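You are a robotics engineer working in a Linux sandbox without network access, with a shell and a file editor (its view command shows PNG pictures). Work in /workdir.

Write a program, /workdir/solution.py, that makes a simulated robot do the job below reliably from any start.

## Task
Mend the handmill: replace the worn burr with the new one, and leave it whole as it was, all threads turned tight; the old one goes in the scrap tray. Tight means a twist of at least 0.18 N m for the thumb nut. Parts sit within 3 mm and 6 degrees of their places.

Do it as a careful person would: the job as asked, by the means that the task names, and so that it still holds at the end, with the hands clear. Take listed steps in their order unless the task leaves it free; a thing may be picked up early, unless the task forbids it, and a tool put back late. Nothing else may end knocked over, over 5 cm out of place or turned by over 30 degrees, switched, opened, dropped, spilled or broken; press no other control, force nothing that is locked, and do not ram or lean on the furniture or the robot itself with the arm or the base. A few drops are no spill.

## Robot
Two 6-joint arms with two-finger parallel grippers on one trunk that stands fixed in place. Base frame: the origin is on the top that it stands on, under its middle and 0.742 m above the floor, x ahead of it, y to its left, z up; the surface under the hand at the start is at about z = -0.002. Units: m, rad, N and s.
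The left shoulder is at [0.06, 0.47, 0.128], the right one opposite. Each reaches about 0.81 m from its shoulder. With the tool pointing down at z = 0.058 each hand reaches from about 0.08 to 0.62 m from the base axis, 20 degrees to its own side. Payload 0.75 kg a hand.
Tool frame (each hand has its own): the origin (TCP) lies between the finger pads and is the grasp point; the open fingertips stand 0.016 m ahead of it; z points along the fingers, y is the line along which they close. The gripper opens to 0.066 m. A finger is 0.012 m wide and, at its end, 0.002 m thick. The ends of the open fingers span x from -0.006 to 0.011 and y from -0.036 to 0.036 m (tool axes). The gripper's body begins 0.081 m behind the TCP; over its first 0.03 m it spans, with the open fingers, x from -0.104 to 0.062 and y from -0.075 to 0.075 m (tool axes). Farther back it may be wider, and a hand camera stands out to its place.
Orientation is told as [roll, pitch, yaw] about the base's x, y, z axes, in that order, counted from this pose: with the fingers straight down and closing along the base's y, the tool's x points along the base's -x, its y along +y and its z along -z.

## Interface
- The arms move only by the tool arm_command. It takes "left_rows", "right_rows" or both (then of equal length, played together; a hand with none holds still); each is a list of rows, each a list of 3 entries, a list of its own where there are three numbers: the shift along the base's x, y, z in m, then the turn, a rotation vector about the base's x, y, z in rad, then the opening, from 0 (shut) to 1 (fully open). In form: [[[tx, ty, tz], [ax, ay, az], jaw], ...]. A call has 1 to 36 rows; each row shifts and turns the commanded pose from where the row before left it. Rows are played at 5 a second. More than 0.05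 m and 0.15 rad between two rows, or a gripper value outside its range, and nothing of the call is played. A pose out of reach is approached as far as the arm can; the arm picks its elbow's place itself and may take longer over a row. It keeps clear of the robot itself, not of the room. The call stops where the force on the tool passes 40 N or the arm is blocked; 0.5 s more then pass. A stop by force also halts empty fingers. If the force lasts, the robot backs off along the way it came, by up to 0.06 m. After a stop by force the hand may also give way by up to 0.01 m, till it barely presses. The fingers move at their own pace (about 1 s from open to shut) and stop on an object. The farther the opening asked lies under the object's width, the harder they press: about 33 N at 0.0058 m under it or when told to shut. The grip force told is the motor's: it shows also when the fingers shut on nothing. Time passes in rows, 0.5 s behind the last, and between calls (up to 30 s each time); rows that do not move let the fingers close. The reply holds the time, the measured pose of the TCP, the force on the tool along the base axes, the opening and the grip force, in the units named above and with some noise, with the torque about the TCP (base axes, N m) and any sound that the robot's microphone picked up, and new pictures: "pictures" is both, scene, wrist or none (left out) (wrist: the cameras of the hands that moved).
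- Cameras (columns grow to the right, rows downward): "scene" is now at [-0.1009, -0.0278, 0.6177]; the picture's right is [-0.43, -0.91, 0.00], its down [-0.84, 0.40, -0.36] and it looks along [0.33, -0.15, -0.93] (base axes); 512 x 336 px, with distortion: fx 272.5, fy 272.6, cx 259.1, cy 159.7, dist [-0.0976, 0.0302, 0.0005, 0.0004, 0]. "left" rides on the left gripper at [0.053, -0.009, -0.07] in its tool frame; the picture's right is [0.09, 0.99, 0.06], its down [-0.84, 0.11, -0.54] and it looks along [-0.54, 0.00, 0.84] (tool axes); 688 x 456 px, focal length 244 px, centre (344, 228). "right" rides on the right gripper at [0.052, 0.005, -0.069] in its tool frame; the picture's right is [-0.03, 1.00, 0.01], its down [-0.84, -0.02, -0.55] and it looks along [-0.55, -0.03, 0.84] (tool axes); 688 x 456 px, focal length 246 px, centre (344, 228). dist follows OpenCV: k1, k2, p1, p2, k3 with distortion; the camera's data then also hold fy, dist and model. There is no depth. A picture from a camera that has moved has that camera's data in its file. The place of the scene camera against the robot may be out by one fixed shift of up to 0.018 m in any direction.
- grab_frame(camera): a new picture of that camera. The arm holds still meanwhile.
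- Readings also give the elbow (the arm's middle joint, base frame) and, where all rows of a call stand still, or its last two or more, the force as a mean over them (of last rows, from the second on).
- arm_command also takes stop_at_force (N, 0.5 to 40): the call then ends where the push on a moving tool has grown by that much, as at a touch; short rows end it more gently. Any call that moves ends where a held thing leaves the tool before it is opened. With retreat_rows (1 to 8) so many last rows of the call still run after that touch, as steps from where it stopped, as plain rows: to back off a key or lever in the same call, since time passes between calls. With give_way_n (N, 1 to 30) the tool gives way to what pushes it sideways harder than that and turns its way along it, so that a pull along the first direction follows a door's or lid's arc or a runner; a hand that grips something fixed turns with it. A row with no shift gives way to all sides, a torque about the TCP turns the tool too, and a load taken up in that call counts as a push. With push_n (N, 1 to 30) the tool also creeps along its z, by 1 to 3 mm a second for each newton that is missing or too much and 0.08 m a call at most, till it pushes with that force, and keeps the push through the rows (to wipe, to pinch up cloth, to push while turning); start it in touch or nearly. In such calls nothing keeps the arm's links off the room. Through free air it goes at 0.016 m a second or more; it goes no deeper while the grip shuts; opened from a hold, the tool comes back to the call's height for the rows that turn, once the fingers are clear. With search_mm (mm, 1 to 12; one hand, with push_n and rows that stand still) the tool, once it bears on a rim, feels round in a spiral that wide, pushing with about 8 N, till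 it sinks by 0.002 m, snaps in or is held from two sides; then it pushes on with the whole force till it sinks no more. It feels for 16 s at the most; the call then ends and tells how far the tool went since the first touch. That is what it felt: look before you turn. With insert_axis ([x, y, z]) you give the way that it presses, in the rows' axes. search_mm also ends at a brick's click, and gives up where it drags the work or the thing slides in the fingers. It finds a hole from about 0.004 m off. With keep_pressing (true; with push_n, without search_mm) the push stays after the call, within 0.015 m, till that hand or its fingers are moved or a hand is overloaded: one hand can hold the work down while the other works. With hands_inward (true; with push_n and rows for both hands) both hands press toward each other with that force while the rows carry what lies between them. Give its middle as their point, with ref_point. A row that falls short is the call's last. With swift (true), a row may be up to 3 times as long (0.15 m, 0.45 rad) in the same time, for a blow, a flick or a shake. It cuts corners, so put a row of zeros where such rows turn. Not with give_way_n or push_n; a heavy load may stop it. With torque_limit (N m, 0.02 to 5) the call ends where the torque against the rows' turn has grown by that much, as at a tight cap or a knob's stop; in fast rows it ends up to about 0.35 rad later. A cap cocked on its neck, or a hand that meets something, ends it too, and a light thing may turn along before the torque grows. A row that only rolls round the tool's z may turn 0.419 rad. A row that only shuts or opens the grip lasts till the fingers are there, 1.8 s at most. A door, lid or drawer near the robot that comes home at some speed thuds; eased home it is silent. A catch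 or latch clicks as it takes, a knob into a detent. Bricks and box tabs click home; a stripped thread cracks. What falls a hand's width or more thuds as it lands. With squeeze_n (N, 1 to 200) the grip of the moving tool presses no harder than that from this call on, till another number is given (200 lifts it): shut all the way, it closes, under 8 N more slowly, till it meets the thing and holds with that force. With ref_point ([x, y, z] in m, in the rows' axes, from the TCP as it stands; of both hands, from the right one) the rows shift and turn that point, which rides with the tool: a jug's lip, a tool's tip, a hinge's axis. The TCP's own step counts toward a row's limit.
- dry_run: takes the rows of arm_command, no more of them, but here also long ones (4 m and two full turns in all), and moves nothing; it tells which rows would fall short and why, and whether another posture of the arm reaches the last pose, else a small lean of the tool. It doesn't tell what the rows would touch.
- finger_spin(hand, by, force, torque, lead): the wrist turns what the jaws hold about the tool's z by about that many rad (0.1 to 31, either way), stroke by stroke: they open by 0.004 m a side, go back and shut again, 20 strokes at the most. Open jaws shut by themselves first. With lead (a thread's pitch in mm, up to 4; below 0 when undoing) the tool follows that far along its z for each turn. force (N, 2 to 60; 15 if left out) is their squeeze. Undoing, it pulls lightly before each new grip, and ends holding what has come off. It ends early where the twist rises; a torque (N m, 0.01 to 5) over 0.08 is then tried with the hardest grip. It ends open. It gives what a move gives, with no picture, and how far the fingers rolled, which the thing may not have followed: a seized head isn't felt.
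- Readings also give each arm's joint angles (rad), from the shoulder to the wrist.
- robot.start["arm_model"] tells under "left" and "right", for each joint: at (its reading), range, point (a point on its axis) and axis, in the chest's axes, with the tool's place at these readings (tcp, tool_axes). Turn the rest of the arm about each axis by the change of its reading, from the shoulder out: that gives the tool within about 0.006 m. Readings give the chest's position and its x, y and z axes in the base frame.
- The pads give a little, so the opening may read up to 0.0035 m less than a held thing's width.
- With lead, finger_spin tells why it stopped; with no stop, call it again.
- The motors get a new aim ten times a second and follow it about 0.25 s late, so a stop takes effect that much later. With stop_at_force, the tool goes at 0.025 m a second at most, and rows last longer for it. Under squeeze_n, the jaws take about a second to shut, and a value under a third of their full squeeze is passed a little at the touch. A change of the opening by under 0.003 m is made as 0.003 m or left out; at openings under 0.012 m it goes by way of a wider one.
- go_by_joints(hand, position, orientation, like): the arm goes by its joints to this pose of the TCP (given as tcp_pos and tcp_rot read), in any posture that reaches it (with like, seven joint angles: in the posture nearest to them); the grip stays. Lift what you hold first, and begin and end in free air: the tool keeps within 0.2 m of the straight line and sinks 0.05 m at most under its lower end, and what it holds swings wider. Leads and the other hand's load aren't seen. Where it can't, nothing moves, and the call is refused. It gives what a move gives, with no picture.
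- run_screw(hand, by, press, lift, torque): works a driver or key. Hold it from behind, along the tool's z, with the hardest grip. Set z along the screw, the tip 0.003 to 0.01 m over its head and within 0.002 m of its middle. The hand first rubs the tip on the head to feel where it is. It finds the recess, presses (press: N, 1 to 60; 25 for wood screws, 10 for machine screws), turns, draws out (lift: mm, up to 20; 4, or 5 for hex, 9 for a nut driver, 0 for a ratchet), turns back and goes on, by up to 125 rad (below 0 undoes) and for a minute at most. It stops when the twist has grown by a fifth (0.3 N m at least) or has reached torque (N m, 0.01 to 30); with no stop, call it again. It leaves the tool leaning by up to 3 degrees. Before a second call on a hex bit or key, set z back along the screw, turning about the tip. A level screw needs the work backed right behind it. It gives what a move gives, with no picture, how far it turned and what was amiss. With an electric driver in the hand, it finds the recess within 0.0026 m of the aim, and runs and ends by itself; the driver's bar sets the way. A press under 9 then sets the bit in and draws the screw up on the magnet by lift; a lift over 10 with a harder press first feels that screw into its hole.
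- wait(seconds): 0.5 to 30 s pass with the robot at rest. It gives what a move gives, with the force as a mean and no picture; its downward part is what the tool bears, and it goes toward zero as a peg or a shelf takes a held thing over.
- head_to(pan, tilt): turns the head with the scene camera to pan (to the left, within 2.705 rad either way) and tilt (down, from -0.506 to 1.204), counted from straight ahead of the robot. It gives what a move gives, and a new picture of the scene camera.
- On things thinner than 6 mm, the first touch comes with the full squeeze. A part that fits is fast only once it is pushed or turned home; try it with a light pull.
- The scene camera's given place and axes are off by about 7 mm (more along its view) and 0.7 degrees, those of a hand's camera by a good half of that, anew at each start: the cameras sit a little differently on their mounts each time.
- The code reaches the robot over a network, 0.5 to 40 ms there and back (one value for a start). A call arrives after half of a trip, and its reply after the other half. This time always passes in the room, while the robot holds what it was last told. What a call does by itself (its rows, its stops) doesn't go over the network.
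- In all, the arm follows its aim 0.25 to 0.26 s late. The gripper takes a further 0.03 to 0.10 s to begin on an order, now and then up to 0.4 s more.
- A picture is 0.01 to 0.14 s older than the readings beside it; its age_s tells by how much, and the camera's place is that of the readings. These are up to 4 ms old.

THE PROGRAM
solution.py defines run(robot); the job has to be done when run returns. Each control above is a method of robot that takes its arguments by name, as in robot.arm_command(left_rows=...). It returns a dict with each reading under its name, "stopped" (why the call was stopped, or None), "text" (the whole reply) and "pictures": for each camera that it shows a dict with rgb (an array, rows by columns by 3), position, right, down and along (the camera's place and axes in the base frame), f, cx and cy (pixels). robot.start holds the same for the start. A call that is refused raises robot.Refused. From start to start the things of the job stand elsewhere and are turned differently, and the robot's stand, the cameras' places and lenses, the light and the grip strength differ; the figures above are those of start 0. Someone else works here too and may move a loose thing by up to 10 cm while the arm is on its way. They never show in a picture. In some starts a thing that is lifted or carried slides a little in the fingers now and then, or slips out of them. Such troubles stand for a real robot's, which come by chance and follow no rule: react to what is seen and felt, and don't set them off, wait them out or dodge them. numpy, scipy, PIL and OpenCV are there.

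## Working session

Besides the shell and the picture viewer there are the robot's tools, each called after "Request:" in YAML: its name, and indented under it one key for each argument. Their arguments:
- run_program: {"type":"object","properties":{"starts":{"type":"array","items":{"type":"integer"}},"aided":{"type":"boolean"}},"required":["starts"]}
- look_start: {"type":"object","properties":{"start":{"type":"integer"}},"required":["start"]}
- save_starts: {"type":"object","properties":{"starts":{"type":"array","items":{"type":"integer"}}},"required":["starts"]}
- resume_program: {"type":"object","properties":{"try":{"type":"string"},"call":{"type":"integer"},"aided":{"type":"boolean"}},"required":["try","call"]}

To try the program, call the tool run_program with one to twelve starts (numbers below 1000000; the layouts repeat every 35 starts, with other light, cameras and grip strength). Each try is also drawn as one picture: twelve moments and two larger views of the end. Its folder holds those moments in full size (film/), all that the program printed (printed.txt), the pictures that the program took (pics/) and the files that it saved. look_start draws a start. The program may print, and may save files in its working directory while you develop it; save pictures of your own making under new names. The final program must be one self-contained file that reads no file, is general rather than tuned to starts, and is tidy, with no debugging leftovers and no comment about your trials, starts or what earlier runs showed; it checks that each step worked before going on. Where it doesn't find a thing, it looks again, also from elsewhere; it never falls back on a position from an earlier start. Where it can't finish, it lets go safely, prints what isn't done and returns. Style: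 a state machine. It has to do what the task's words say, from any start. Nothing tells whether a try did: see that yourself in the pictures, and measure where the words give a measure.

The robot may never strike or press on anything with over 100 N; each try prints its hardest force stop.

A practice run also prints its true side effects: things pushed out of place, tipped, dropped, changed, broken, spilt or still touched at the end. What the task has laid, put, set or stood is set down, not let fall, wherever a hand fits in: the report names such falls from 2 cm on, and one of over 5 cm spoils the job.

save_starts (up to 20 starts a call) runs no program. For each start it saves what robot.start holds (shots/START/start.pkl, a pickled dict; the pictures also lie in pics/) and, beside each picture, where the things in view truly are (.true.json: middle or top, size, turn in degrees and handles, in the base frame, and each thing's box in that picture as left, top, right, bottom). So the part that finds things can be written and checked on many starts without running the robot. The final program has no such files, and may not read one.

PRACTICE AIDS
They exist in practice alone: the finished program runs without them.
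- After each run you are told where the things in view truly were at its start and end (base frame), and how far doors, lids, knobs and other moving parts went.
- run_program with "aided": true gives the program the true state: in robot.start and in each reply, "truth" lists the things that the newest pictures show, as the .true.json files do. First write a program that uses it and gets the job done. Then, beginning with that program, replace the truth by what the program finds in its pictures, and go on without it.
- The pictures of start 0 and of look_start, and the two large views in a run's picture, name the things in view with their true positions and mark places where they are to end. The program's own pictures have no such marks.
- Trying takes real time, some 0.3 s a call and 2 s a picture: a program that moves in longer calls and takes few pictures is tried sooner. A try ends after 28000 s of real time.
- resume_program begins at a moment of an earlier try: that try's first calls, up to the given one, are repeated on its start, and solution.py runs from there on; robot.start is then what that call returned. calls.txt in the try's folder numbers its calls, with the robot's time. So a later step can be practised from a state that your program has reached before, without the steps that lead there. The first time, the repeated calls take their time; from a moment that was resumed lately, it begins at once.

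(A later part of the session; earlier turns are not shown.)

```bash
cd /workdir && cat src/e_bench.py
```

```text
# ---------------------------------------------------------------------------- the bench

Column = namedtuple("Column", "x y radius top")
POLE = Column(0, 0, 0.026, 0.7)
SHOULDERS = np.array([[0.06, 0.47], [0.06, -0.47]])
HEAD_POSES = ((0.0, 1.12), (-0.6, 1.15), (0.6, 1.15))
SURE = 0.5


class Bench:
    """What is known of the things on the table, and the looks that keep it up to date."""

    def __init__(self, robot):
        self.link, self.calibration = Link(robot), Calibration()
        self.arms = {side: Arm(self.link, side, self.calibration) for side in ("left", "right")}
        self.parts = make_parts()
        self.nut, self.crank, self.hopper, self.runner, self.worn, self.new = self.parts
        self.table = self.tray = None
        self.bystanders = []
        self.scene_error = frame()

    @property
    def unit(self):
        return self.calibration.unit

    @property
    def level(self):
        return self.calibration.mill[2, 3]

    def on_spindle(self, height):
        return self.calibration.mill @ shift(z=height * self.unit)

    def holder(self, part):
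        if part.place == ON_MILL:
            return self.on_spindle(part.seat)
        return self.arms[part.side].pose() if part.place == IN_HAND else frame()

    def pose(self, part):
        return self.holder(part) @ part.pose

    def middle(self, part, pose=None):
        x, _, top = part.bulk[-1]
        return apply(self.pose(part) if pose is None else pose, np.array([x, 0, top]) * self.unit / 2)

    def note(self, part, place, pose):
        part.place = place
        part.pose = inverse(self.holder(part)) @ pose

    def note_lost(self, part):
        part.missed += (self.middle(part),)
        self.note(part, LOST, self.pose(part))

    def note_found(self, part, pose):
        lodged = self.middle(part, pose)[2] > self.level + 0.06
        part.tipped = lean(pose) if lodged else min(part.rests, key=lambda rest: abs(rest - lean(pose)))
        self.note(part, LODGED if lodged else ON_TABLE, pose)

    def body(self, part):
        return Body(part.pieces, self.unit)

    def mill_body(self, parts=()):
        return Body(MILL_BASE + [(piece, at + [0, 0, part.seat]) for part in parts for piece, at in part.pieces],
                    self.unit)

    def others(self, *parts):
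        return [part for part in self.parts if part.place != LOST and part not in parts]

    def solids(self, *without, mill=True):
        """All that may block a camera's sight, as (body, pose) pairs."""
        return ([(self.body(part), self.pose(part)) for part in self.others(*without)]
                + [(fingers(arm.gap()), arm.pose()) for arm in self.arms.values()]
                + [(self.mill_body(), self.calibration.mill)] * mill)

    def resting(self, part, axes):
        """The pose in which a part, turned like that, lies on a floor with its middle over the origin."""
        points = apply(axes, self.body(part).edges(np.zeros(3))[0])
        low, high = points.min(0), points.max(0)
        return shift(*-(low + high)[:2] / 2, -low[2]) @ axes if lean(axes) > 0.01 else frame()

    def footprint(self, part, pose):
        """A part as upright columns."""
        slope = np.sin(lean(pose))
        return [Column(*middle[:2], radius, middle[2] + slope * radius)
                for x, radius, top in np.array(part.bulk) * self.unit
                for middle in apply(pose, [(x, 0, top), (x, 0, top / 2), (x, 0, 0)][:3 if lean(pose) > 0.2 else 1])]

    def columns(self, *without):
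        """All that a hand has to keep clear of, but for the robot's pole."""
        def column(pose, x, y, radius, top):
            x, y, top = apply(pose, np.array([x, y, top]) * self.unit)
            return Column(x, y, radius * self.unit, top)

        mill = self.calibration.mill
        found = [Column(0, 0, 0.058, 0.07),
                 column(mill, 0, 0, 4, SPINDLE_TOP), column(mill, 0, 0, 58, 65), column(mill, 0, 0, 72, 9)]
        for x, y in SHOULDERS:
            found += [Column(x, y, 0.07, 0.2), Column(x, y, 0.115, 0.07)]
        for x, y in product((1, -1), repeat=2):
            found += [column(mill, 40 * x, 40 * y, 25, 64), column(mill, 55 * x, 48 * y, 26, 9)]
        for part in self.others(*without):
            if part is self.hopper and self.nut.place == LODGED:
                found += [column(self.pose(part), x, y, 1.5, top) for x, y, top in ring(44, HOPPER_TOP)[:, :3]]
            elif part.place != IN_HAND:
                found += self.footprint(part, self.pose(part))
        if self.tray is not None:
            found += [Column(*apply(self.tray, [0.029 * i, 0.024 * j, 0])[:2], 0.002, self.level + 0.022)
                      for i, j in product(range(-2, 3), repeat=2) if 2 in (abs(i), abs(j))]
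        return np.array(found + self.bystanders)

    # The scene camera

    def scene(self, head=HEAD_POSES[0]):
        picture = self.link.call("head_to", pan=head[0], tilt=head[1])["pictures"]["scene"]
        return View(picture, self.scene_error @ camera_pose(picture))

    def spot_mill(self):
        """Finds the mill roughly, and returns the view that shows it."""
        for head in HEAD_POSES:
            view = self.scene(head)
            fit = view.search(self.mill_body(self.others()), np.array([0.22, 0, 0]), (0.2, 0.36), 1)[0]
            if fit.quality > 0.38:
                self.calibration.start_at(upright(fit.pose))
                return view
        raise Trouble("the mill is not to be seen")

    def map_table(self, view, spotted):
        """Sets the scene camera right by the mill, and notes the tray and what else stands there."""
        body, mill = self.mill_body(self.others()), self.calibration.mill
        rough = shift(*spotted[:3, 3]) @ turn(z=heading(mill))
        sight = (rough - view.pose)[:3, 3]
        poses = np.concatenate([variations(shift(*sight * share) @ rough, view.pose, 0, 0, 0, *[span(0.006, 0.002)] * 2, 0)
                                for share in span(0.12, 0.01)])
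        seen = view.fit(body, rough, rough, [0.015] * 3 + [0.03] * 3, poses).pose
        error = shift(*(mill - seen)[:3, 3])
        self.scene_error, view.pose, view.blockers = error @ self.scene_error, error @ view.pose, self.solids()
        self.table = table = TableMap(view, self.level + 0.01)
        strange = table.seen & ~table.bare & ~table.near(mill, 0.115)
        if self.find_tray(view):
            strange &= ~table.near(self.tray, 0.09)
        depths = table.depth(table.without_specks(strange, 0.036))
        self.bystanders = []
        for (x, y, _), depth in zip(table.points[::4, ::4].reshape(-1, 3), depths[::4, ::4].flat):
            if depth:
                flat = x < 0.06 or norm(SHOULDERS - [x, y], axis=1).min() < 0.19
                top = 0.012 if flat else min(0.15 + 1.4 * depth, 0.29)
                self.bystanders.append(Column(x, y, 0.004, self.level + top))

    def find_tray(self, view):
        view.blockers = self.solids()
        pose = TableMap(view, self.level + 0.018).tray()
        if pose is not None:
            self.tray = pose
        return pose is not None

    def candidates(self, part, view, middle, half, rests=(0,)):
        """Fits of a part that may lie anywhere in a field on the table, the likeliest first."""
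        view.blockers = self.solids(part)
        middle = np.array([*middle, self.level])
        fits = [fit._replace(quality=fit.quality - self.doubt(part, view, fit.pose)) for rest in rests
                for fit in view.search(self.body(part), middle, half, part.ways, self.resting(part, turn(x=rest)))
                if fit is not NO_FIT]
        return ranked(fit for fit in fits if fit.quality > 0.2)

    def doubt(self, part, view, pose):
        """How much speaks against a fit: other things there, the colour of the other burr, a look that
        was in vain, or edges that match by chance, as those of the mill do and any on the flat."""
        middle, flat = self.middle(part, pose), abs(pose[2, 2])
        mill = Column(*self.calibration.mill[:2, 3], 0.065, 0)
        taken = ([POLE, mill, *(column._replace(radius=0.012) for column in self.bystanders if column.top > 0.1)]
                 + [column._replace(radius=column.radius + 0.004)
                    for other in self.others(part) for column in self.footprint(other, self.pose(other))])
        red, green, _ = np.median(view.colours(apply(pose, ring(19, 12)[:, :3] * self.unit)), axis=0)
        return (sum(norm(middle[:2] - [x, y]) < radius for x, y, radius, _ in taken)
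                + (part.pieces is BURR and (red > 1.35 * green) != (part is self.worn))
                + 0.1 * sum(norm(middle - place) < 0.025 for place in part.missed[1:])
                + 0.1 * flat + 0.15 * (1 - flat) * (norm(middle[:2] - mill[:2]) < 0.1))

    def turned_over(self, part, view):
        """The pose of a flat-lying nut or new burr that has its other face up than was thought, else None."""
        pose, nudges = self.pose(part), span(0.0075, 0.00125)
        other = pose @ shift(z=part.bulk[0][2] * self.unit) @ turn(x=np.pi)
        if part is self.new:
            return other if self.toothed(view, pose) == (lean(pose) > 1) else None
        fits = [view.fit(self.body(part), near, near, [0.02] * 3 + [0.005] * 3,
                         variations(near, near, 0, 0, 0, nudges, nudges, nudges)) for near in (pose, other)]
        return fits[1].pose if fits[1].quality > fits[0].quality - 0.13 * pose[2, 2] else None

    def toothed(self, view, pose):
        """Whether ridges run outward on the upper face of a burr."""
        rows = np.vstack([ring(radius, 12.4 * (lean(pose) < 1)) for radius in (16, 18, 20, 22)]) * self.unit
        pixels, ahead = (view.project(apply(pose, rows[:, :3] + step * rows[:, 3:])) for step in (0, 1))
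        trust = view.match(pixels, (ahead - pixels) / norm(ahead - pixels, axis=1)[:, None], 3)[1]
        return np.mean(trust > 0.4) > 0.15

    # The cameras on the hands

    def hand_view(self, arm):
        picture = self.link.picture(arm.side)
        if arm.camera is None:
            arm.place_camera(picture)
        if arm.camera is None:
            raise Trouble(f"the {arm.side} camera does not show its fingers")
        return View(picture, arm.pose() @ arm.camera)

    def sight_mill(self, arm, view, near):
        """Corrects the arm's readings, if the view shows the mill near that pose."""
        landmarks = [part for part in self.parts if part.landmark]
        view.blockers = self.solids(*landmarks, mill=False)
        poses = variations(near, view.pose, 0, 0, 0, *[span(0.005, 0.00125)] * 3)
        fit = view.fit(self.mill_body(landmarks), near, shift(*arm.pose()[:3, 3]), [0.015] * 3 + [0.003] * 3, poses)
        if fit.quality > SURE:
            self.calibration.add(arm, inverse(fit.pose) @ view.pose, fit.weight)
            view.pose = arm.pose() @ arm.camera
        return fit.quality > SURE

    def first_look(self, arm):
        """Seeks the whole mill widely: first its hopper, then the rest about that."""
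        view = self.hand_view(arm)
        view.blockers = self.solids(*self.parts, mill=False)
        near, aside = self.pose(self.hopper), span(0.045, 0.002)
        hopper = view.fit(self.body(self.hopper), near, near, [0.04] * 3 + [0.03] * 3,
                          variations(near, view.pose, 0, 0, 0, aside, aside, span(0.045, 0.005)), tries=5)
        if hopper.pose is None:
            return False
        rim, tilts = upright(hopper.pose @ shift(z=HOPPER_TOP * self.unit)), span(0.12, 0.015)
        fits = []
        for quarter in range(4):
            near = rim @ turn(z=quarter * np.pi / 2) @ shift(z=-(self.hopper.seat + HOPPER_TOP) * self.unit)
            fits.append(view.fit(self.mill_body(self.others()), near, rim, [0.1] * 3 + [0.01] * 3,
                                 variations(near, rim, tilts, tilts, span(0.18, 0.03), 0, 0, 0)))
        seen = ranked(fits)[0].pose
        if not self.calibration.sightings:
            quarters = round(heading(inverse(self.calibration.mill) @ seen) / (np.pi / 2))
            self.calibration.start_at(self.calibration.mill @ turn(z=quarters * np.pi / 2))
        return abs(heading(inverse(self.calibration.mill) @ seen)) < 0.5 and self.sight_mill(arm, view, seen)

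    def find_on_spindle(self, part, view):
        """Seeks a part on or just over its seat, turned any way. True if it is there."""
        view.blockers = self.solids(part)
        body, seat = self.body(part), self.on_spindle(part.seat)
        poses = ranked(view.best(body, seat @ turn(z=yaw) @ turn(y=droop), 0, 0, span(0.2, 0.02), 0, 0, span(0.013, MM))
                       for yaw in span(np.pi / part.ways + 0.2, 0.4) for droop in (0, 0.05, 0.1))
        fit = ranked(view.refine(body, pose, pose, seat, [0.03, 0.03, 0.1, 0.0003, 0.0003, 0.003])
                     for pose, _, _ in poses[:4])[0]
        there = fit.quality > SURE and fit.pose[2, 3] > seat[2, 3] - 0.007
        if there:
            part.tipped = 0
            self.note(part, ON_MILL, fit.pose)
        return there

    def find_lodged(self, part, views):
        """The best fit in several views of a part that has fallen on the mill and slants toward the spindle
        or away."""
        body, nudges, places, fits = self.body(part), span(0.005, 0.0025), [], [NO_FIT]
        for view in views:
            view.blockers = self.solids(part)
        for (radius, height, most), way in product(part.nooks, circle(24)):
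            middle = self.on_spindle(height) @ way @ shift(x=radius * self.unit)
            for slant in span(most, 0.3):
                near = middle @ turn(y=slant) @ shift(*-self.middle(part, frame()))
                poses = variations(near, middle, 0, 0, 0, nudges, nudges, nudges)
                scores = sum(view.scores(body, near, poses) for view in views)
                places.append(Fit(poses[scores.argmax()], scores.max(), None))
        for pose, _, _ in ranked(places)[:12]:
            each = ranked(view.refine(body, pose, pose, pose, [0.06] * 3 + [0.002] * 3, (3, 2, 2, 1.5)) for view in views)
            fits.append(each[0]._replace(quality=np.mean([fit.quality for fit in each]) + 0.15))
        return ranked(fits)[0]

    def find_on_table(self, part, view, middle):
        """The best fit of a part that rests in any way near a place on the table."""
        best = NO_FIT
        for half, rests in (0.12, part.rests[:1]), (0, part.rests[1:]), (0.06, part.rests[1:]):
            if best.quality < 0.68:
                best = ranked([best, *self.candidates(part, view, middle, (half, half), rests)])[0]
        return best

    def measure(self, part, view, reach=0.005):
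        """Brings a part's pose up to date. True if the view shows it within that reach."""
        view.blockers = self.solids(part)
        near, shifts = self.pose(part), span(reach, max(0.00125, reach / 12))
        tilts = span(min(30 * reach, 0.75), 0.03)
        if part.place == IN_HAND:
            tool = self.holder(part)
< truncated lines 284-313 >
...58, 0, -0.085, 0.028], [-0.078, 0, -0.118, 0.028],
                      [0, 0, -0.14, 0.045], [0, 0, -0.2, 0.045]])


def clearances(tool, balls, columns):
    """How far each ball that rides on the tool is from the nearest of some upright columns."""
    middles = apply(tool, balls[:, :3])[:, None]
    x, y, radius, top = np.array(columns).T
    aside, above = np.hypot(middles[..., 0] - x, middles[..., 1] - y) - radius, middles[..., 2] - top
    distance = np.where(np.minimum(aside, above) > 0, np.hypot(aside, above), np.maximum(aside, above))
    return distance.min(1) - balls[:, 3]


def circle(count):
    return [turn(z=2 * np.pi * index / count) for index in range(count)]


def vantage(target, tilt, distance):
    """The tool pose from which the camera, facing along the target's x, sees it below the fingers."""
    seen_at = np.array([0.052, 0, -0.07]) + distance * np.array([-0.4, 0, 0.92])
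    return target @ turn(y=-tilt) @ frame(DOWN) @ shift(*-seen_at)


class Pilot:
    """Chooses poses that suit an arm, and takes it there clear of everything."""

    def __init__(self, bench, arm):
        self.bench, self.arm, self.chain = bench, arm, arm.chain
        self.shunned = []

    def strain(self, tool, columns, lift=0.04, gap=Arm.FULL_GAP):
        """How awkward a tool pose is from which the arm must also rise; infinite if impossible."""
        balls = hand_balls(gap)
        tips = balls[:, 2] > 0
        room = np.min([clearances(tool, balls, columns), clearances(tool, balls, [POLE]) - 0.018,
                       apply(tool, balls[:, :3])[:, 2] - balls[:, 3] - self.bench.level + (balls[:, 2] > -0.05)], axis=0)
        q = self.arm.posture(tool) if np.all(room > -0.006 * tips) else None
        if not self.chain.allows(q, 0.03) or self.arm.posture(shift(z=lift) @ tool, q) is None:
            return np.inf
        folded = 0.16 - norm((apply(tool, [0, 0, -0.2]) - self.chain.points[0])[:2])
        failed = [12 * np.exp(-norm(offset(tool, other) / np.repeat([0.4, 0.06], 3)) ** 2) for other in self.shunned]
        return norm([q[3] / 0.7, q[5] / 2.5, *np.maximum(0.03 - room, 0) / 0.012, max(folded, 0) / 0.025,
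                     max(0.2 - self.chain.slack(q), 0) / 0.05, min(room.min(), 0) / MM, *failed]) ** 2

    def easiest(self, *choices):
        """The easiest tool pose of several lists, of which the earlier are preferred."""
        columns = self.bench.columns()
        strain, tool = min(((self.strain(tool, columns, 0.02) + 3 * rank, tool)
                            for rank, tools in enumerate(choices) for tool in tools), key=lambda pair: pair[0])
        if strain == np.inf:
            raise Trouble(f"the {self.arm.side} hand has no room there")
        return tool

    def face_mill(self, swing, tilt, distance):
        """Goes to look at the mill, from about that far round as seen from the shoulder."""
        middle = shift(*self.bench.on_spindle(140)[:3, 3])
        bearing = self.chain.bearing(middle[:3, 3])
        self.travel(self.easiest(*([vantage(middle @ turn(z=bearing + swing + side * aside), tilt + more, distance)
                                    for side in (1, -1) for more in (0, aside / 2)] for aside in (0, 0.3, 0.6, 0.9))))

    def face_table(self, x, y):
        """Goes to look down at a place on the table, past what the hand holds."""
        target = shift(x, y, self.bench.level + 0.01)
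        beyond, distances = (0.07, (0.25, 0.32)) if self.arm.load else (0.0, (0.2, 0.25, 0.32))
        self.travel(self.easiest(*([vantage(target @ way @ shift(x=beyond), 0.1, distance) for way in circle(12)]
                                   for distance in distances)))

    def grip(self, hold, side, tilt=None):
        """The tool's pose, in a part's frame, to grip it from one side."""
        line, tips = (shift(*np.array(place) * self.bench.unit) for place in ((hold.x, 0, 0), hold.tips))
        tilt = hold.tilts[0] if tilt is None else tilt
        return line @ side @ tips @ turn(y=-tilt) @ frame(DOWN) @ shift(*[0, 0, hold.beyond * MM] - FINGERTIPS)

    def seating(self, part, grip, columns):
        """The strain of putting the part on the mill with a grip, and the best way round for it."""
        seat, lift = self.bench.on_spindle(part.seat), (SPINDLE_TOP + 25 - part.seat) * self.bench.unit
        ways = circle(part.ways)
        strains = [self.strain(seat @ way @ grip, columns, lift, part.holds[0].opening)
                   + (index > 0 and part is not self.bench.new) for index, way in enumerate(ways)]
        return min(strains), ways[np.argmin(strains)]

    def righting(self, part, grip):
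        """How a grip lets a stray part be laid down: on its next rest toward upright, or so nearly
        that it settles there. Failing that as it lay, but handy for a better grip, which is told too."""
        side = turn(z=np.arctan2(-grip[0, 1], grip[1, 1]))
        forward, _, up = (inverse(side) @ grip)[:3, 2]
        tilt, way, goal = np.arctan2(forward, -up), np.sign(forward), np.pi / 2 * (abs(part.tipped) > 2)
        if not part.tipped and abs(tilt) < 1.2:
            return Righting(50 * (abs(tilt) - 0.6) ** 2 * (self.arm.side != part.home), frame(), [])
        for short in 0, 0.1, 0.2, 0.3:
            rest = self.bench.resting(part, turn(y=way * (goal + short)) @ inverse(side))
            body = hand_balls()[hand_balls()[:, 2] < -0.05]
            if abs(tilt) < goal + short + 0.95 and np.all(apply(rest @ grip, body[:, :3])[:, 2] > body[:, 3] + 0.006):
                return Righting(30 * short, rest, [self.grip(part.holds[1], side, way * (goal - 0.7))] if goal else [])
        lying = abs(part.tipped) or part.rests[1]
        return Righting(100, self.bench.resting(part, turn(y=way * lying) @ inverse(side)),
                        [self.grip(part.holds[1], side, way * (lying - 0.7))])

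    def plan_grip(self, part, hold):
        """The strain of the easiest grip of a kind, both where the part is and where it goes next, and that grip."""
        columns, pose, gap = self.bench.columns(part), self.bench.pose(part), hold.opening
        pose, usual = pose if part.tipped else upright(pose), hold is part.holds[0]
        lift = (SPINDLE_TOP + 25 - part.seat) * self.bench.unit if part.place == ON_MILL else 0.04
        floor = apply(pose, self.bench.body(part).edges(np.zeros(3))[0])[:, 2].min()
        least, best = np.inf, None
        for side, tilt in product(circle(hold.sides), hold.tilts):
            tool = pose @ self.grip(hold, side, tilt)
            askew = abs(tool[2, 1]) * gap / 2
            tips = apply(tool, FINGERTIPS)[2] - askew - 0.005 * abs(tool[2, 0])
            sunk = 0 if usual else max(floor + MM - tips, 0)
            tool = shift(z=sunk) @ tool
            grip = inverse(pose) @ tool
            strain = (askew / 0.0025) ** 2 + (sunk / 0.003) ** 2 + (part.place == LODGED) * (norm(tool[:2, 2]) / 0.07) ** 2
            strain += self.strain(tool, columns, lift, gap) if strain < min(least, 25) else np.inf
            if strain < least and usual:
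                strain += 2 * self.seating(part, grip, columns)[0]
            elif strain < least:
                strain += self.righting(part, grip).strain + self.strain(tool @ shift(z=-0.05), columns, 0.08, gap) / 2
            if strain < least:
                least, best = strain, grip
        return least, best

    def plan_parking(self, part, table):
        """A pose on the bare table for the part in the hand that leaves room for the larger ones to come."""
        bench, grip = self.bench, inverse(part.pose)
        points, depths = table.points[::2, ::2], table.depth(table.bare)[::2, ::2]
        depths = np.minimum(depths, points[..., 0] + 0.025)
        for later in bench.hopper, bench.runner, bench.crank:
            if later.place == ON_MILL and later.home == part.side and bench.worn.place == ON_MILL:
                pose = self.best_place(later, frame(), self.grip(later.hold, frame()), [], points, depths)
                for x, y, radius, _ in bench.footprint(later, pose):
                    depths = np.minimum(depths, norm(points[..., :2] - [x, y], axis=2) - radius)
        _, rest, next_grips = self.righting(part, grip)
        if part is bench.crank and part.astray and part.side == part.home and lean(rest) < 0.5:
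            usual = [self.grip(part.holds[0], side) for side in circle(2)]
            next_grips = [grip for grip in usual if self.seating(part, grip, bench.columns())[0] < np.inf]
        return self.best_place(part, rest, grip, next_grips, points, depths)

    def remoteness(self, part, places):
        """How ill each place suits a part: far from the hands that need it, or in the way of the burrs."""
        bench, mill = self.bench, self.bench.calibration.mill
        shoulders = [bench.arms[side].chain.points[0, :2] for side in {self.arm.side, part.home}]
        reach = 0.42 if self.arm.side == part.home else 0.58
        costs = ((norm(places - (mill[:2, 3] + np.mean(shoulders, axis=0)) / 2, axis=2) / 0.2) ** 2
                 + sum((np.maximum(norm(places - shoulder, axis=2) - reach, 0) / 0.025) ** 2 for shoulder in shoulders)
                 + (np.maximum(0.12 - places[..., 0], 0) / 0.06) ** 2)
        if self.arm.side == part.home == bench.new.home:
            for pose in mill, bench.pose(bench.new), frame(), mill if bench.tray is None else bench.tray:
                costs += (np.maximum(0.19 - norm(places - pose[:2, 3], axis=2), 0) / 0.025) ** 2
        return np.where(abs(places[..., 1]) > 0.37, np.inf, costs)

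    def stretch(self, point, columns):
        """The strain of reaching out to a point on the table."""
        place = shift(*point + [0, 0, 0.02]) @ turn(z=self.chain.bearing(point))
        return min(self.strain(place @ turn(y=-tilt) @ frame(DOWN), columns, 0.1) for tilt in (0.35, 0.7))

    def best_place(self, part, rest, grip, next_grips, points, depths):
        """The pose for a part that best suits its grip and one of the next, on a grid of points each
        so far from all else."""
        def misfit(margin):
            return np.where(margin < 0.01, np.inf, np.maximum((0.032 - margin) / 0.008, (margin - 0.032) / 0.04) ** 2)

        bench, places = self.bench, points[..., :2]
        columns, costs, owner = bench.columns(), self.remoteness(part, places), Pilot(bench, bench.arms[part.home])
        hopes = costs + misfit(np.minimum(depths - bench.footprint(part, frame())[0].radius, 0.032))
        best, least = None, 80
        for index in zip(*np.unravel_index(np.argsort(hopes, axis=None), hopes.shape)):
            if hopes[index] > least - 0.5:
                break
            if owner.arm is not self.arm:
                costs[index] += owner.stretch(points[index], columns)
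            for way in circle(18):
                pose = shift(*points[index]) @ way @ rest
                margin = min(depths[abs(places[:, 0, 0] - x).argmin(), abs(places[0, :, 1] - y).argmin()] - radius
                             for x, y, radius, _ in bench.footprint(part, pose))
                cost = costs[index] + misfit(margin)
                if cost < least:
                    cost += self.strain(pose @ grip, columns, 0.1, part.hold.opening)
                if cost < least and next_grips:
                    cost += min(30, *(self.strain(pose @ one, columns, 0.1, part.hold.opening) for one in next_grips))
                if cost < least:
                    best, least = pose, cost
        if best is None:
            raise Trouble(f"there is no room to set the {part.name} down")
        return best

    def sweep(self, start, end, balls):
        """An eased path between two postures that swings out round the robot's pole."""
        whole = np.array([self.chain.forward(q)[1] @ (end - start) for q in np.linspace(start, end, 5)])
        count = int(max(norm(whole[:, 3:], axis=1).max() / 0.02, norm(whole[:, :3], axis=1).max() / 0.075)) + 3
        path = start + np.sin(np.linspace(0, np.pi / 2, count))[:, None] ** 2 * (end - start)

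        def room(q):
            return clearances(self.chain.forward(q)[0], balls, [POLE]).min()

        least = min(0.045, room(start), room(end)) - MM
        for q in path:
            while room(q) < least:
                q[0] -= 0.005
        return path

    def balls(self):
        part = self.arm.load
        if part is None:
            return hand_balls(self.arm.gap())
        points = apply(part.pose, self.bench.body(part).edges(np.array([0.1, 0, -1]))[0][::7])
        return np.vstack([hand_balls(self.arm.gap()), np.c_[points, np.zeros(len(points))]])

    def raised(self, tool, q, height):
        """A pose and posture brought up toward a height: straight, or about the shoulder of a stretched arm."""
        choices = [shift(z=height - tool[2, 3]) @ tool]
        shoulder = shift(*self.chain.points[1]) @ turn(z=self.chain.bearing(tool[:3, 3]))
        if apart(tool, shoulder) > 0.48:
            choices.append(shoulder @ turn(y=-0.03) @ inverse(shoulder) @ tool)
        for pose in choices if height > tool[2, 3] else ():
            posture = self.arm.posture(pose, q)
            if posture is not None:
                return pose, posture
        return tool, q

    def travel(self, goal):
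        """Goes up as far as needed, across, and down to the goal."""
        arm, columns, balls = self.arm, self.bench.columns(), self.balls()
        start = arm.pose()
        ends, postures = [start, goal], [arm.joints(), arm.posture(goal)]
        if postures[1] is None:
            raise Hindered(f"the {arm.side} arm cannot reach there")
        best, most = None, 0.002
        for height in np.arange(min(start[2, 3], goal[2, 3]), 0.4, 0.015):
            ends, postures = zip(*[self.raised(end, q, height) for end, q in zip(ends, postures)])
            path = self.sweep(*postures, balls)
            errors = np.linspace(*[arm.calibration.error(arm.stance(q)) for q in postures], len(path))
            room = min(clearances(moved(self.chain.forward(q)[0], error), balls, columns).min()
                       for q, error in zip(path, errors))
            if room > most + MM:
                best, most = (*ends, path), room
            if room > 0.025:
                break
        if best is None:
            raise Hindered(f"the {arm.side} arm finds no clear way")
        first, last, path = best
        if first is not start:
            arm.glide(first, 0.015)
        arm.drive(path)
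        if last is not goal:
            cramped = norm(goal[:2, 3] - self.chain.points[0, :2]) < 0.18
            arm.glide(goal, 0.005 if cramped else 0.015)

    def rest(self):
        """Draws the hand up beside its shoulder, out of the other's way and the camera's."""
        x, y, _ = self.chain.points[0]
        goal = shift(x, y, 0.35) @ turn(z=-0.5 * np.sign(y)) @ shift(x=0.19) @ frame(DOWN)
        if norm(offset(goal, self.arm.pose())[3:]) > 0.04:
            self.travel(goal)
```

```bash
cd /workdir && cat src/d_arm.py; cat dev/wrap.py dev/sol_dev.py dev/sol_drops.py; cat /tmp/q4.py /tmp/q3.py
```

```text
# ---------------------------------------------------------------------------- the arms

class Link:
    """The robot, and its newest readings."""

    def __init__(self, robot):
        self.robot, self.readings = robot, robot.start

    def call(self, control, **arguments):
        try:
            reply = getattr(self.robot, control)(**arguments)
        except self.robot.Refused as refusal:
            raise Trouble(f"the robot refused {control}: {refusal}") from refusal
        if "left_tcp_pos" in reply:
            self.readings = reply
        return reply

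    def picture(self, camera):
        return self.call("grab_frame", camera=camera)["pictures"][camera]


class Chain:
    """The six joints of an arm."""

    JOINTS = [0, 1, 3, 4, 5, 6]

    def __init__(self, start, side):
        model = start["arm_model"][side]
        chest = frame(squared_up(start["chest axes"]), start["chest position"])
        self.at, self.limits, points, axes = (np.array(model[key], float)[self.JOINTS]
                                              for key in ("at", "range", "point", "axis"))
        self.points = apply(chest, points)
        self.axes = axes / norm(axes, axis=1, keepdims=True) @ chest[:3, :3].T
        self.tool = chest @ frame(squared_up(model["tool_axes"]), model["tcp"])
        self.limits += [0.07, -0.07]
        self.limits[2, 0], self.limits[3], self.limits[4, 0] = 0.45, (-1.6, 1.6), 0.25

    def forward(self, q):
        """The tool's pose, and how it turns and shifts with each joint."""
        pose, axes, points = np.eye(4), [], []
        for axis, point, angle in zip(self.axes, self.points, q - self.at):
            axes.append(pose[:3, :3] @ axis)
            points.append(apply(pose, point))
            swing = cv2.Rodrigues(axis * angle)[0]
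            pose = pose @ frame(swing, point - swing @ point)
        pose = pose @ self.tool
        return pose, np.hstack([axes, np.cross(axes, pose[:3, 3] - points)]).T

    def bearing(self, point):
        return np.arctan2(point[1] - self.points[0, 1], point[0] - self.points[0, 0])

    def solve(self, pose, near=None):
        """Joint angles that give the pose, whatever their limits, or None."""
        if near is None:
            bearing = self.bearing(apply(pose, [0, 0, -0.2]))
            roll, sense = wrap(bearing - np.arctan2(-pose[0, 1], pose[1, 1])), self.axes[0, 2]
            near = [sense * bearing, 0.2, 1.6, 0, 1.2, sense * roll]
        q = np.array(near, float)
        for _ in range(25):
            reached, slopes = self.forward(q)
            miss = offset(pose, reached)
            if norm(miss) < 2e-5:
                return q
            step = np.linalg.solve(slopes.T @ slopes + 1e-6 * np.eye(6), slopes.T @ miss)
            q += step / max(1, 2 * abs(step).max())
        return None

    def slack(self, q):
        return np.minimum(q - self.limits[:, 0], self.limits[:, 1] - q).min()

    def allows(self, q, slack=0.0):
        return q is not None and self.slack(q) > slack

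    def error_modes(self, q):
        """Ways in which the tool may lie off its reading: stand, joint zeros and sag."""
        pose, slopes = self.forward(q)
        lever = pose[:3, 3] - self.points[1]
        return np.hstack([0.005 * np.hstack([np.eye(3), np.cross(np.eye(3), lever)]).T,
                          0.003 * np.eye(6)[:, 3:], 0.03 * slopes, 0.03 * slopes[:, 1:5] * slopes[5, 1:5]])


Stance = namedtuple("Stance", "side load q modes")
Sighting = namedtuple("Sighting", "stance reading mount eye noise")


class Calibration:
    """The mill's pose and size and the errors of the arms' readings, learnt together from
    every sighting of the mill by Gaussian process regression."""

    MILL_SPREAD = np.array([0.03, 0.03, 0.03, 0.15, 0.05])
    LOCAL_SPREAD = np.array([0.003] * 3 + [0.0007] * 3)

    def __init__(self):
        self.start_at(frame())

    def start_at(self, mill):
        self.mill, self.unit = mill, MM
        self.sightings, self.weights, self.change = [], [], np.zeros(5)

    def likeness(self, a, b):
        if a.side != b.side:
            return np.zeros((6, 6))
        near = np.exp(-2 * norm(a.q - b.q) ** 2) * (1 if a.load is b.load else 0.3)
        return a.modes @ b.modes.T + np.diag(near * self.LOCAL_SPREAD ** 2)

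    def error(self, stance):
        return sum((self.likeness(stance, seen.stance) @ weight
                    for seen, weight in zip(self.sightings, self.weights)), np.zeros(6))

    def add(self, arm, eye, weight):
        """Takes in that the arm's camera was found at a pose in the mill's frame."""
        noise = np.linalg.inv(weight / 2 + np.eye(6)) + np.diag([0.001 ** 2] * 3 + [0.0002 ** 2] * 3)
        self.sightings = self.sightings[:40] + self.sightings[40:][-40:]
        self.sightings.append(Sighting(arm.stance(arm.joints()), arm.reading(), arm.camera,
                                       frame(eye[:3, :3], eye[:3, 3] / self.unit), noise))
        joint = np.block([[self.likeness(a.stance, b.stance) + (a is b) * a.noise
                           for b in self.sightings] for a in self.sightings])
        for _ in range(2):
            errors, levers = map(np.concatenate, zip(*map(self.shown_error, self.sightings)))
            spread = levers * self.MILL_SPREAD
            weights = np.linalg.solve(joint + spread @ spread.T, errors - levers @ self.change)
            change = -self.MILL_SPREAD * (spread.T @ weights)
            x, y, z, yaw, growth = change - self.change
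            self.mill, self.unit = moved(self.mill, np.array([0, 0, yaw, x, y, z])), self.unit * np.exp(growth)
            self.weights, self.change = weights.reshape(-1, 6), change

    def shown_error(self, seen):
        """The error of the reading that a sighting shows, and how it hangs on the mill's
        place, heading and size."""
        eye = self.mill @ frame(seen.eye[:3, :3], seen.eye[:3, 3] * self.unit)
        tool = eye @ inverse(seen.mount)
        return offset(tool, seen.reading), np.c_[
            np.eye(6)[:, 3:], np.r_[0, 0, 1, np.cross([0, 0, 1], (tool - self.mill)[:3, 3])],
            np.r_[0, 0, 0, (eye - self.mill)[:3, 3]]]


class Arm:
    """One arm. Its joints are soft and stick, so each is aimed a little beyond its goal: by the
    friction's play in the way it has to go, and by a bias that is learnt from where it ends."""

    FULL_GAP = 0.066
    PLAY = np.array([0.004, 0.009, 0.004, 0.0015, 0.0015, 0.002])

    def __init__(self, link, side, calibration):
        self.link, self.side, self.calibration = link, side, calibration
        self.chain = Chain(link.robot.start, side)
        self.aim = self.reading()
        self.bias = np.array([0, -0.008, -0.01, 0, 0.004, 0])
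        self.jaw = 1.0
        self.load = None
        self.camera = None
        self.place_camera(link.robot.start["pictures"][side])

    def tells(self, what):
        return np.array(self.link.readings[f"{self.side}_{what}"], float)

    def reading(self):
        return frame(Rotation.from_euler("xyz", self.tells("tcp_rot")).as_matrix() @ DOWN,
                     self.tells("tcp_pos"))

    def gap(self):
        return float(self.tells("finger_gap"))

    def twist(self):
        """The torque with which the tool turns what it holds about its z."""
        return -self.tells("moment") @ self.reading()[:3, 2]

    def borne(self):
        """Whether the tool is pushed up by more than the joints' friction could feign."""
        return self.tells("ft_force")[2] > 12

    def joints(self):
        told = self.tells("joint angles")[Chain.JOINTS]
        fine = self.chain.solve(self.reading(), told)
        return told if fine is None else fine

    def stance(self, q):
        return Stance(self.side, self.load, q, self.chain.error_modes(q))

    def pose(self):
        """Where the tool truly is."""
        return moved(self.reading(), self.calibration.error(self.stance(self.joints())))

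    def posture(self, pose, near=None):
        """Joint readings at which the tool truly is at the pose, or None."""
        q = self.chain.solve(pose) if near is None else near
        for _ in range(3):
            if q is not None:
                q = self.chain.solve(moved(pose, -self.calibration.error(self.stance(q))), q)
        return q if self.chain.allows(q) else None

    def place_camera(self, picture):
        """Finds the camera's pose on the tool from the open fingers in its picture."""
        view = View(picture, inverse(self.reading()) @ camera_pose(picture))
        aside = span(0.009, MM)
        poses = variations(frame(), view.pose, 0, 0, 0, aside, aside, span(0.01, 2 * MM))
        fit = view.fit(Body(placed(FingerEdges(self.FULL_GAP))), frame(), view.pose,
                       [0.009] * 3 + [0.005] * 3, poses)
        if fit.quality > 0.6:
            self.camera = inverse(fit.pose) @ view.pose

    def send(self, poses, swing=0.148, **options):
        """Plays tool poses as rows that turn by swing at most. True if a stop that was asked for ended them."""
        aims = []
        for start, end in zip([self.aim] + poses, poses):
            whole = offset(end, start)
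            count = int(max(norm(whole[:3]) / swing, norm(whole[3:]) / 0.04)) + 1
            aims += [moved(start, whole * (row + 1) / count) for row in range(count)]
        for first in range(0, len(aims), 36):
            batch = aims[first:first + 36]
            steps = [offset(end, start) for start, end in zip([self.aim] + batch, batch)]
            rows = [[step[3:].tolist(), step[:3].tolist(), float(self.jaw)] for step in steps]
            reply = self.link.call("arm_command", **{f"{self.side}_rows": rows}, **options)
            why = reply["stopped"] or ("out of reach" if "out of reach" in reply["text"] else "")
            self.aim = self.reading() if why else batch[-1]
            if self.load and ("left the tool" in why or self.gap() < 0.1 * MM * self.load.hold.width):
                raise Slipped(f"the {self.load.name} slipped out of the fingers")
            if why and "asked" not in why:
                raise Hindered(f"the {self.side} arm was held up: {why}")
            if why:
                return True
        return False

    def drive(self, path, learn=True):
        """Leads the joints along a path."""
        ways = np.clip((path[-1] - self.joints()) / 0.0015, -1, 1)
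        aims = np.array(path) + self.bias + self.PLAY * ways
        self.send([self.chain.forward(q)[0] for q in aims])
        if learn and not self.borne():
            miss = np.clip(path[-1] - self.joints(), -0.03, 0.03)
            self.bias = np.clip(self.bias + miss * np.clip(abs(miss) / 0.01, 0.3, 0.8), -0.07, 0.07)

    def glide(self, goal, step=0.006, learn=True):
        """Moves the tool in a straight line, by about step m a row."""
        start, q = self.reading(), self.joints()
        last = self.posture(goal, q)
        if last is None:
            raise Hindered(f"the {self.side} arm cannot reach there")
        whole = offset(self.chain.forward(last)[0], start)
        count = int(max(norm(whole[3:]) / step, norm(whole[:3]) / 0.06)) + 2
        path = [self.chain.solve(moved(start, whole * share), q + share * (last - q))
                for share in np.arange(1, count + 1) / count]
        self.drive([q for q in path if q is not None], learn)

    def settle(self, goal, within=1.2 * MM, height=1.7 * MM):
        """Glides until the tool, or the foot of what it holds, is that near to its goal."""
        point = self.load.pose if self.load else frame()
        for _ in range(7):
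            self.glide(goal)
            miss = offset(goal @ point, self.pose() @ point)
            if self.borne() or norm(miss[3:] / [within, within, height]) < 1 and norm(miss[:3]) < 0.015:
                return

    def touch_down(self, start, reach=0.06):
        """Lowers the tool in small steps from a pose until something holds it back, and eases off."""
        self.settle(start, height=2.5 * MM)
        for depth in np.arange(0.005, reach, 0.0025):
            self.glide(shift(z=-depth) @ start, 0.003, learn=False)
            if self.borne() or self.pose()[2, 3] > start[2, 3] - depth + 0.005:
                return self.glide(self.pose(), learn=False)
        raise Trouble(f"the {self.side} hand feels nothing under it")

    def wiggle(self, goal):
        """Presses the load toward a goal of the tool, circling and twisting less and less."""
        foot, q = goal @ self.load.pose, self.joints()
        path = [self.posture(moved(foot, share * np.array([0, 0, 0.06 * np.sin(0.7 * row), 0.004 * np.cos(row),
                                                           0.004 * np.sin(row), 0])) @ inverse(self.load.pose), q)
                for row, share in enumerate(np.linspace(1, 0, 20))]
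        self.drive([q for q in path if q is not None], learn=False)

    def open(self, gap=FULL_GAP):
        self.jaw, self.load = min(gap / self.FULL_GAP, 1.0), None
        self.send([self.aim] * 2)

    def shut(self):
        self.jaw = 0.0
        self.send([self.aim] * 2)

    def roll(self, angle):
        self.send([self.aim @ turn(z=angle / 2), self.aim @ turn(z=angle)], swing=0.405)

    def screw(self, axis, angle, rise=0.0, step=0.145, **options):
        """Turns the tool about the z of a pose, and rises along it."""
        axis = inverse(self.pose()) @ axis
        shares = np.linspace(0, 1, int(abs(angle) / step) + 2)[1:]
        return self.send([self.aim @ axis @ shift(z=rise * share) @ turn(z=angle * share) @ inverse(axis)
                          for share in shares], **options)


"""dev wrapper: logs calls, prints traces, saves checkpoints"""
import sys; sys.path.insert(0,'/workdir/dev'); sys.path.insert(0,'/workdir')
import mend, pickle, time, os, shutil, copy
from mend import *
from base import Log, truth, extra
np.set_printoptions(precision=1,suppress=True,linewidth=190)
TN={'thumb nut':'thumb','crank':'crank','hopper':'brass','runner':'runner','worn burr':'worn','new burr':'new'}
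class G: drops=None; way=0; n=0; pic=None; f=None; job=None; views=None; first=None
def say(*a): print(G.n,*a,file=G.f,flush=True)
def sp(p): return f"{p[:3,3]*1e3} r{np.degrees(Rotation.from_matrix(p[:3,:3]).as_euler('xyz'))}"
def patch(cls,name):
    def deco(fn):
        old=getattr(cls,name); setattr(cls,name,lambda s,*a,**k: fn(old,s,*a,**k))
    return deco
@patch(Link,'call')
def _(old,s,name,**k):
    G.n+=1; drop=None
    if name=='arm_command' and G.job and G.drops and G.job.goal:
        arm=G.job.arm; key=arm.side+'_rows'; tag=(G.job.part.name,G.job.goal==ON_MILL)
        if not arm.load: G.way=0
        elif tag in G.drops and key in k:
            aim=arm.aim; left=2
            for i,row in enumerate(k[key]):
                G.way+=norm(row[0]); aim=moved(aim,np.r_[row[1],row[0]])
                if G.way>G.drops[tag]:
                    row[2]=min(1.,(arm.gap()+.012)/.066); drop=key; left-=1
                    if not left: k[key]=k[key][:i+1]; break
            if drop: say('   DROP',tag,G.drops.pop(tag)); print('(test drop)',tag)
    r=old(s,name,**k)
    if drop:
        G.n+=1; d=offset(arm.reading(),aim); r=dict(old(s,name,**{drop:[[d[3:].tolist(),d[:3].tolist(),row[2]]]})); r['stopped']='the held thing left the tool'
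    if r.get('pictures'): G.pic=r
    x=[l for l in extra(r) if 'stops so far' not in l] if name=='arm_command' else 0
    if x: say('   !',x)
    return r
def keep(view,body,fit,tag):
    if G.views and fit.pose is not None: pickle.dump((G.n,tag,fit.quality,view.project(apply(fit.pose,view.outline(body,fit.pose)[0]))),G.views); G.views.flush()
@patch(View,'fit')
def _(old,s,body,*a,**k):
    G.fit=old(s,body,*a,**k); G.body=body; return G.fit
def anchor(b):
    t=G.first; return b.calibration.mill[:3,3]-[*t['centre'][:2],t['foot_top_z'][0]-69.5*b.unit] if t else None
@patch(Bench,'sight_mill')
def _(old,s,arm,view,near):
    p=inverse(s.calibration.mill)@arm.pose(); vp=view.pose; ok=old(s,arm,view,near); q=inverse(s.calibration.mill)@arm.pose()
    v2=copy.copy(view); v2.pose=vp; keep(v2,G.body,G.fit,'mill')
    raw=inverse(G.fit.pose)@vp@inverse(arm.camera) if G.fit.pose is not None else p
    say(f'   mill {arm.side[0]} q{G.fit.quality:.2f} raw',offset(raw,p)*1e3,'took',offset(q,p)*1e3,f'unit {s.unit*1e3:.3f} yaw {np.degrees(heading(s.calibration.mill)):.1f}',s.calibration.mill[:3,3]*1e3); return ok
@patch(Bench,'measure')
def _(old,s,part,view,*a,**k):
    p=s.pose(part); ok=old(s,part,view,*a,**k); q=s.pose(part); keep(view,G.body,G.fit,part.name); t=truth(G.pic,TN[part.name]); e=''
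    if t and G.first: e=f"ERR {(apply(q,np.array([40*(part.name=='crank'),0,part.bulk[-1][2]/2])*s.unit)-anchor(s)-t['centre'])*1e3} yaw {np.degrees(wrap(heading(q)-np.radians(t['yaw']),6.283/part.ways)):.0f} tilt {np.degrees(lean(q)):.0f}/{t['tilt']}"
    say(f'   {part.name} {part.place} q{G.fit.quality:.2f} d',offset(q,p)*1e3,sp(part.pose),e); return ok
@patch(Bench,'candidates')
def _(old,s,part,view,*a):
    r=old(s,part,view,*a); say('   cand',part.name,[(round(float(f.quality),2),f.pose[:3,3]*1e3,round(np.degrees(lean(f.pose)))) for f in r[:2]],(t:=truth(G.pic,TN[part.name])) and (t['centre'],t['tilt']))
    for f in r[:1]: keep(view,s.body(part),f,'cand')
    return r
@patch(Bench,'find_lodged')
def _(old,s,part,views):
    f=old(s,part,views)
    if f.pose is not None: say('   lodged',round(float(f.quality),2),s.middle(part,f.pose)*1e3,round(np.degrees(lean(f.pose))),(t:=truth(G.pic,TN[part.name])) and (t['centre'],t['tilt']))
    return f
@patch(Job,'see_load')
def _(old,s):
    g=s.grip
    try: old(s)
    finally: say('   slide',s.part.name,offset(s.part.pose@g@shift(*FINGERTIPS),shift(*FINGERTIPS))*1e3)
@patch(TableMap,'tray')
def _(old,s,*a):
    r=old(s,*a); say('   tray',r is not None and sp(r)); return r
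@patch(Bench,'turned_over')
def _(old,s,*a): r=old(s,*a); say('   turned over',r is not None,round(G.fit.quality,2)); return r
@patch(Pilot,'face_table')
def _(old,s,x,y): say('   face',s.arm.side,round(x,3),round(y,3)); old(s,x,y)
@patch(Arm,'shut')
def _(old,s): old(s); say('   shut',s.gap(),s.tells('grasp_force'))
@patch(Arm,'settle')
def _(old,s,goal,*a,**k):
    n=G.n; old(s,goal,*a,**k); say('   settle',G.n-n,offset(s.pose(),goal)*1e3)
@patch(Arm,'glide')
def _(old,s,goal,*a,**k):
    old(s,goal,*a,**k)
    if k.get('learn') is False: say('   push',offset(s.pose(),goal)*1e3,'F',s.tells('ft_force'),f'h {G.job.height():.1f}')
@patch(Arm,'screw')
def _(old,s,*a,**k):
    r=old(s,*a,**k); say(f'   screw {r} q6 {s.joints()[5]:.3f} twist {s.twist():.2f} gap {s.gap()}',(inverse(s.pose())@G.job.bench.on_spindle(183))[:3,3]*1e3,s.tells('ft_force')); return r
STATES='survey choose seek approach take unscrew lift park scrap mount align start_thread screw_down tighten release check inspect recover give_up finish'.split()
def state(name):
    old=getattr(Job,name)
    def new(s):
        say(name.upper(),s.part.name,f'clock {s.bench.link.readings["clock"]} cpu {time.process_time():.0f} wall {time.time()-G.t0:.0f}')
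        link=s.bench.link; r,rd=link.robot,link.readings; link.robot=None; link.readings={k:v for k,v in rd.items() if k!='pictures'}
        pickle.dump((G.n,name,s,G.first),G.ck); G.ck.flush(); link.robot,link.readings=r,rd
        return old(s)
    setattr(Job,name,new)
for n in STATES:
    if hasattr(Job,n): state(n)
def checkpoints(run):
    import glob; f=open(sorted(glob.glob('/workdir/runs/'+run.rstrip('/')+'*'))[0]+'/ck.pkl','rb')
    while True:
        try: yield pickle.load(f)
        except EOFError: return
def go(robot,resume=None,log=True,drops=None,most=6):
    G.drops=drops
    G.f=open('trace.txt','w'); G.ck=open('ck.pkl','wb'); G.views=open('views.pkl','wb'); G.t0=time.time()
    if log: robot=Log(robot)
    if resume:
        n,name,job,G.first=[c for c in checkpoints(resume[0]) if c[0]==resume[1]][-1]; G.job=job
        job.bench.link.robot=robot; job.bench.link.readings={**job.bench.link.readings,**robot.start}; first=getattr(job,resume[2] if len(resume)>2 else name)
        for p,q in zip(job.bench.parts,make_parts()):
            p.hold=next((g for g,h in zip(q.holds,p.holds) if h is p.hold),p.hold)
            for k,v in vars(q).items():
                if k not in('landmark','place','pose','side','tipped','missed','hold'): setattr(p,k,v)
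        for pl in job.pilots.values(): pl.shunned=getattr(pl,'shunned',[])
        for p in job.bench.parts:
            if getattr(p,'fell',0) and not p.missed: p.missed=(np.zeros(3),)
        keepsurvey=Job.survey
        def once(s): Job.survey=keepsurvey; return first
        Job.survey=once
    else:
        G.first=truth(robot.start,'brass'); G.job=job=Job(robot)
    job.run(); say('END',f'cpu {time.process_time():.0f} wall {time.time()-G.t0:.0f}')
import sys; sys.path.insert(0,'/workdir/dev')
import wrap
def run(robot): wrap.go(robot)
import sys; sys.path.insert(0,'/workdir/dev')
import wrap, numpy as np
def run(robot):
    rng=np.random.default_rng()
    tags=[(n,False) for n in ('thumb nut','crank','hopper','runner','worn burr')]+[(n,True) for n in ('new burr','runner','hopper','crank','thumb nut')]
    drops={tags[i]:rng.uniform(.03,.42) for i in [*rng.choice(5,2,replace=False),*5+rng.choice(5,2,replace=False)]}
    wrap.go(robot,drops=drops)
import re,glob,sys
for f in sorted(glob.glob('/workdir/runs/'+sys.argv[1]+'*/trace.txt')):
    st=None; o={}
    for l in open(f):
        m=re.match(r'\d+ ([A-Z_]+) (.*?) clock',l)
        if m: st=m[1]+' '+m[2]
        m=re.search(r'(in a hand|on the mill) q.*ERR \[(.*?)\]',l)
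        if m and st in('CHECK hopper','MOUNT crank','CHECK crank','MOUNT thumb nut'): o.setdefault(st,' '.join(f'{float(x):4.1f}' for x in m[2].split()))
    if len(o)==4: print(f.split('/')[3].replace('start','').ljust(7),' | '.join(o.values()))
import sys,re,os; sys.path.insert(0,'/workdir/dev')
from lg import *; from base import truth
for d in sorted(glob.glob('/workdir/runs/'+sys.argv[1]+'*')):
    L=load(d); h=truth(L[0][2],'brass'); z0,z1=h['foot_top_z']; unit=(z1-z0)/84.2; out={1:[],-1:[]}
    us=re.findall(r'unit ([\d.]+)',open(d+'/trace.txt').read()); unit=float(us[-1])*1e-3
    for l in open(d+'/trace.txt'):
        m=re.match(r'(\d+) +screw \w+ q6 (\S+) twist \S+ gap 0.02\d* \[(.*?)\]',l)
        if m and abs(abs(float(m[2]))-2.79)<.04:
            t=truth(L[int(m[1])][2],'thumb'); z=float(m[3].split()[2])
            if t: out[np.sign(float(m[2]))].append(round(183-(15.4-z)/unit*1e-3-(69.5+(t['foot_top_z'][0]-z0)/unit),1))
    print(os.path.basename(d),*out[1][:8],'|',*out[-1])
```

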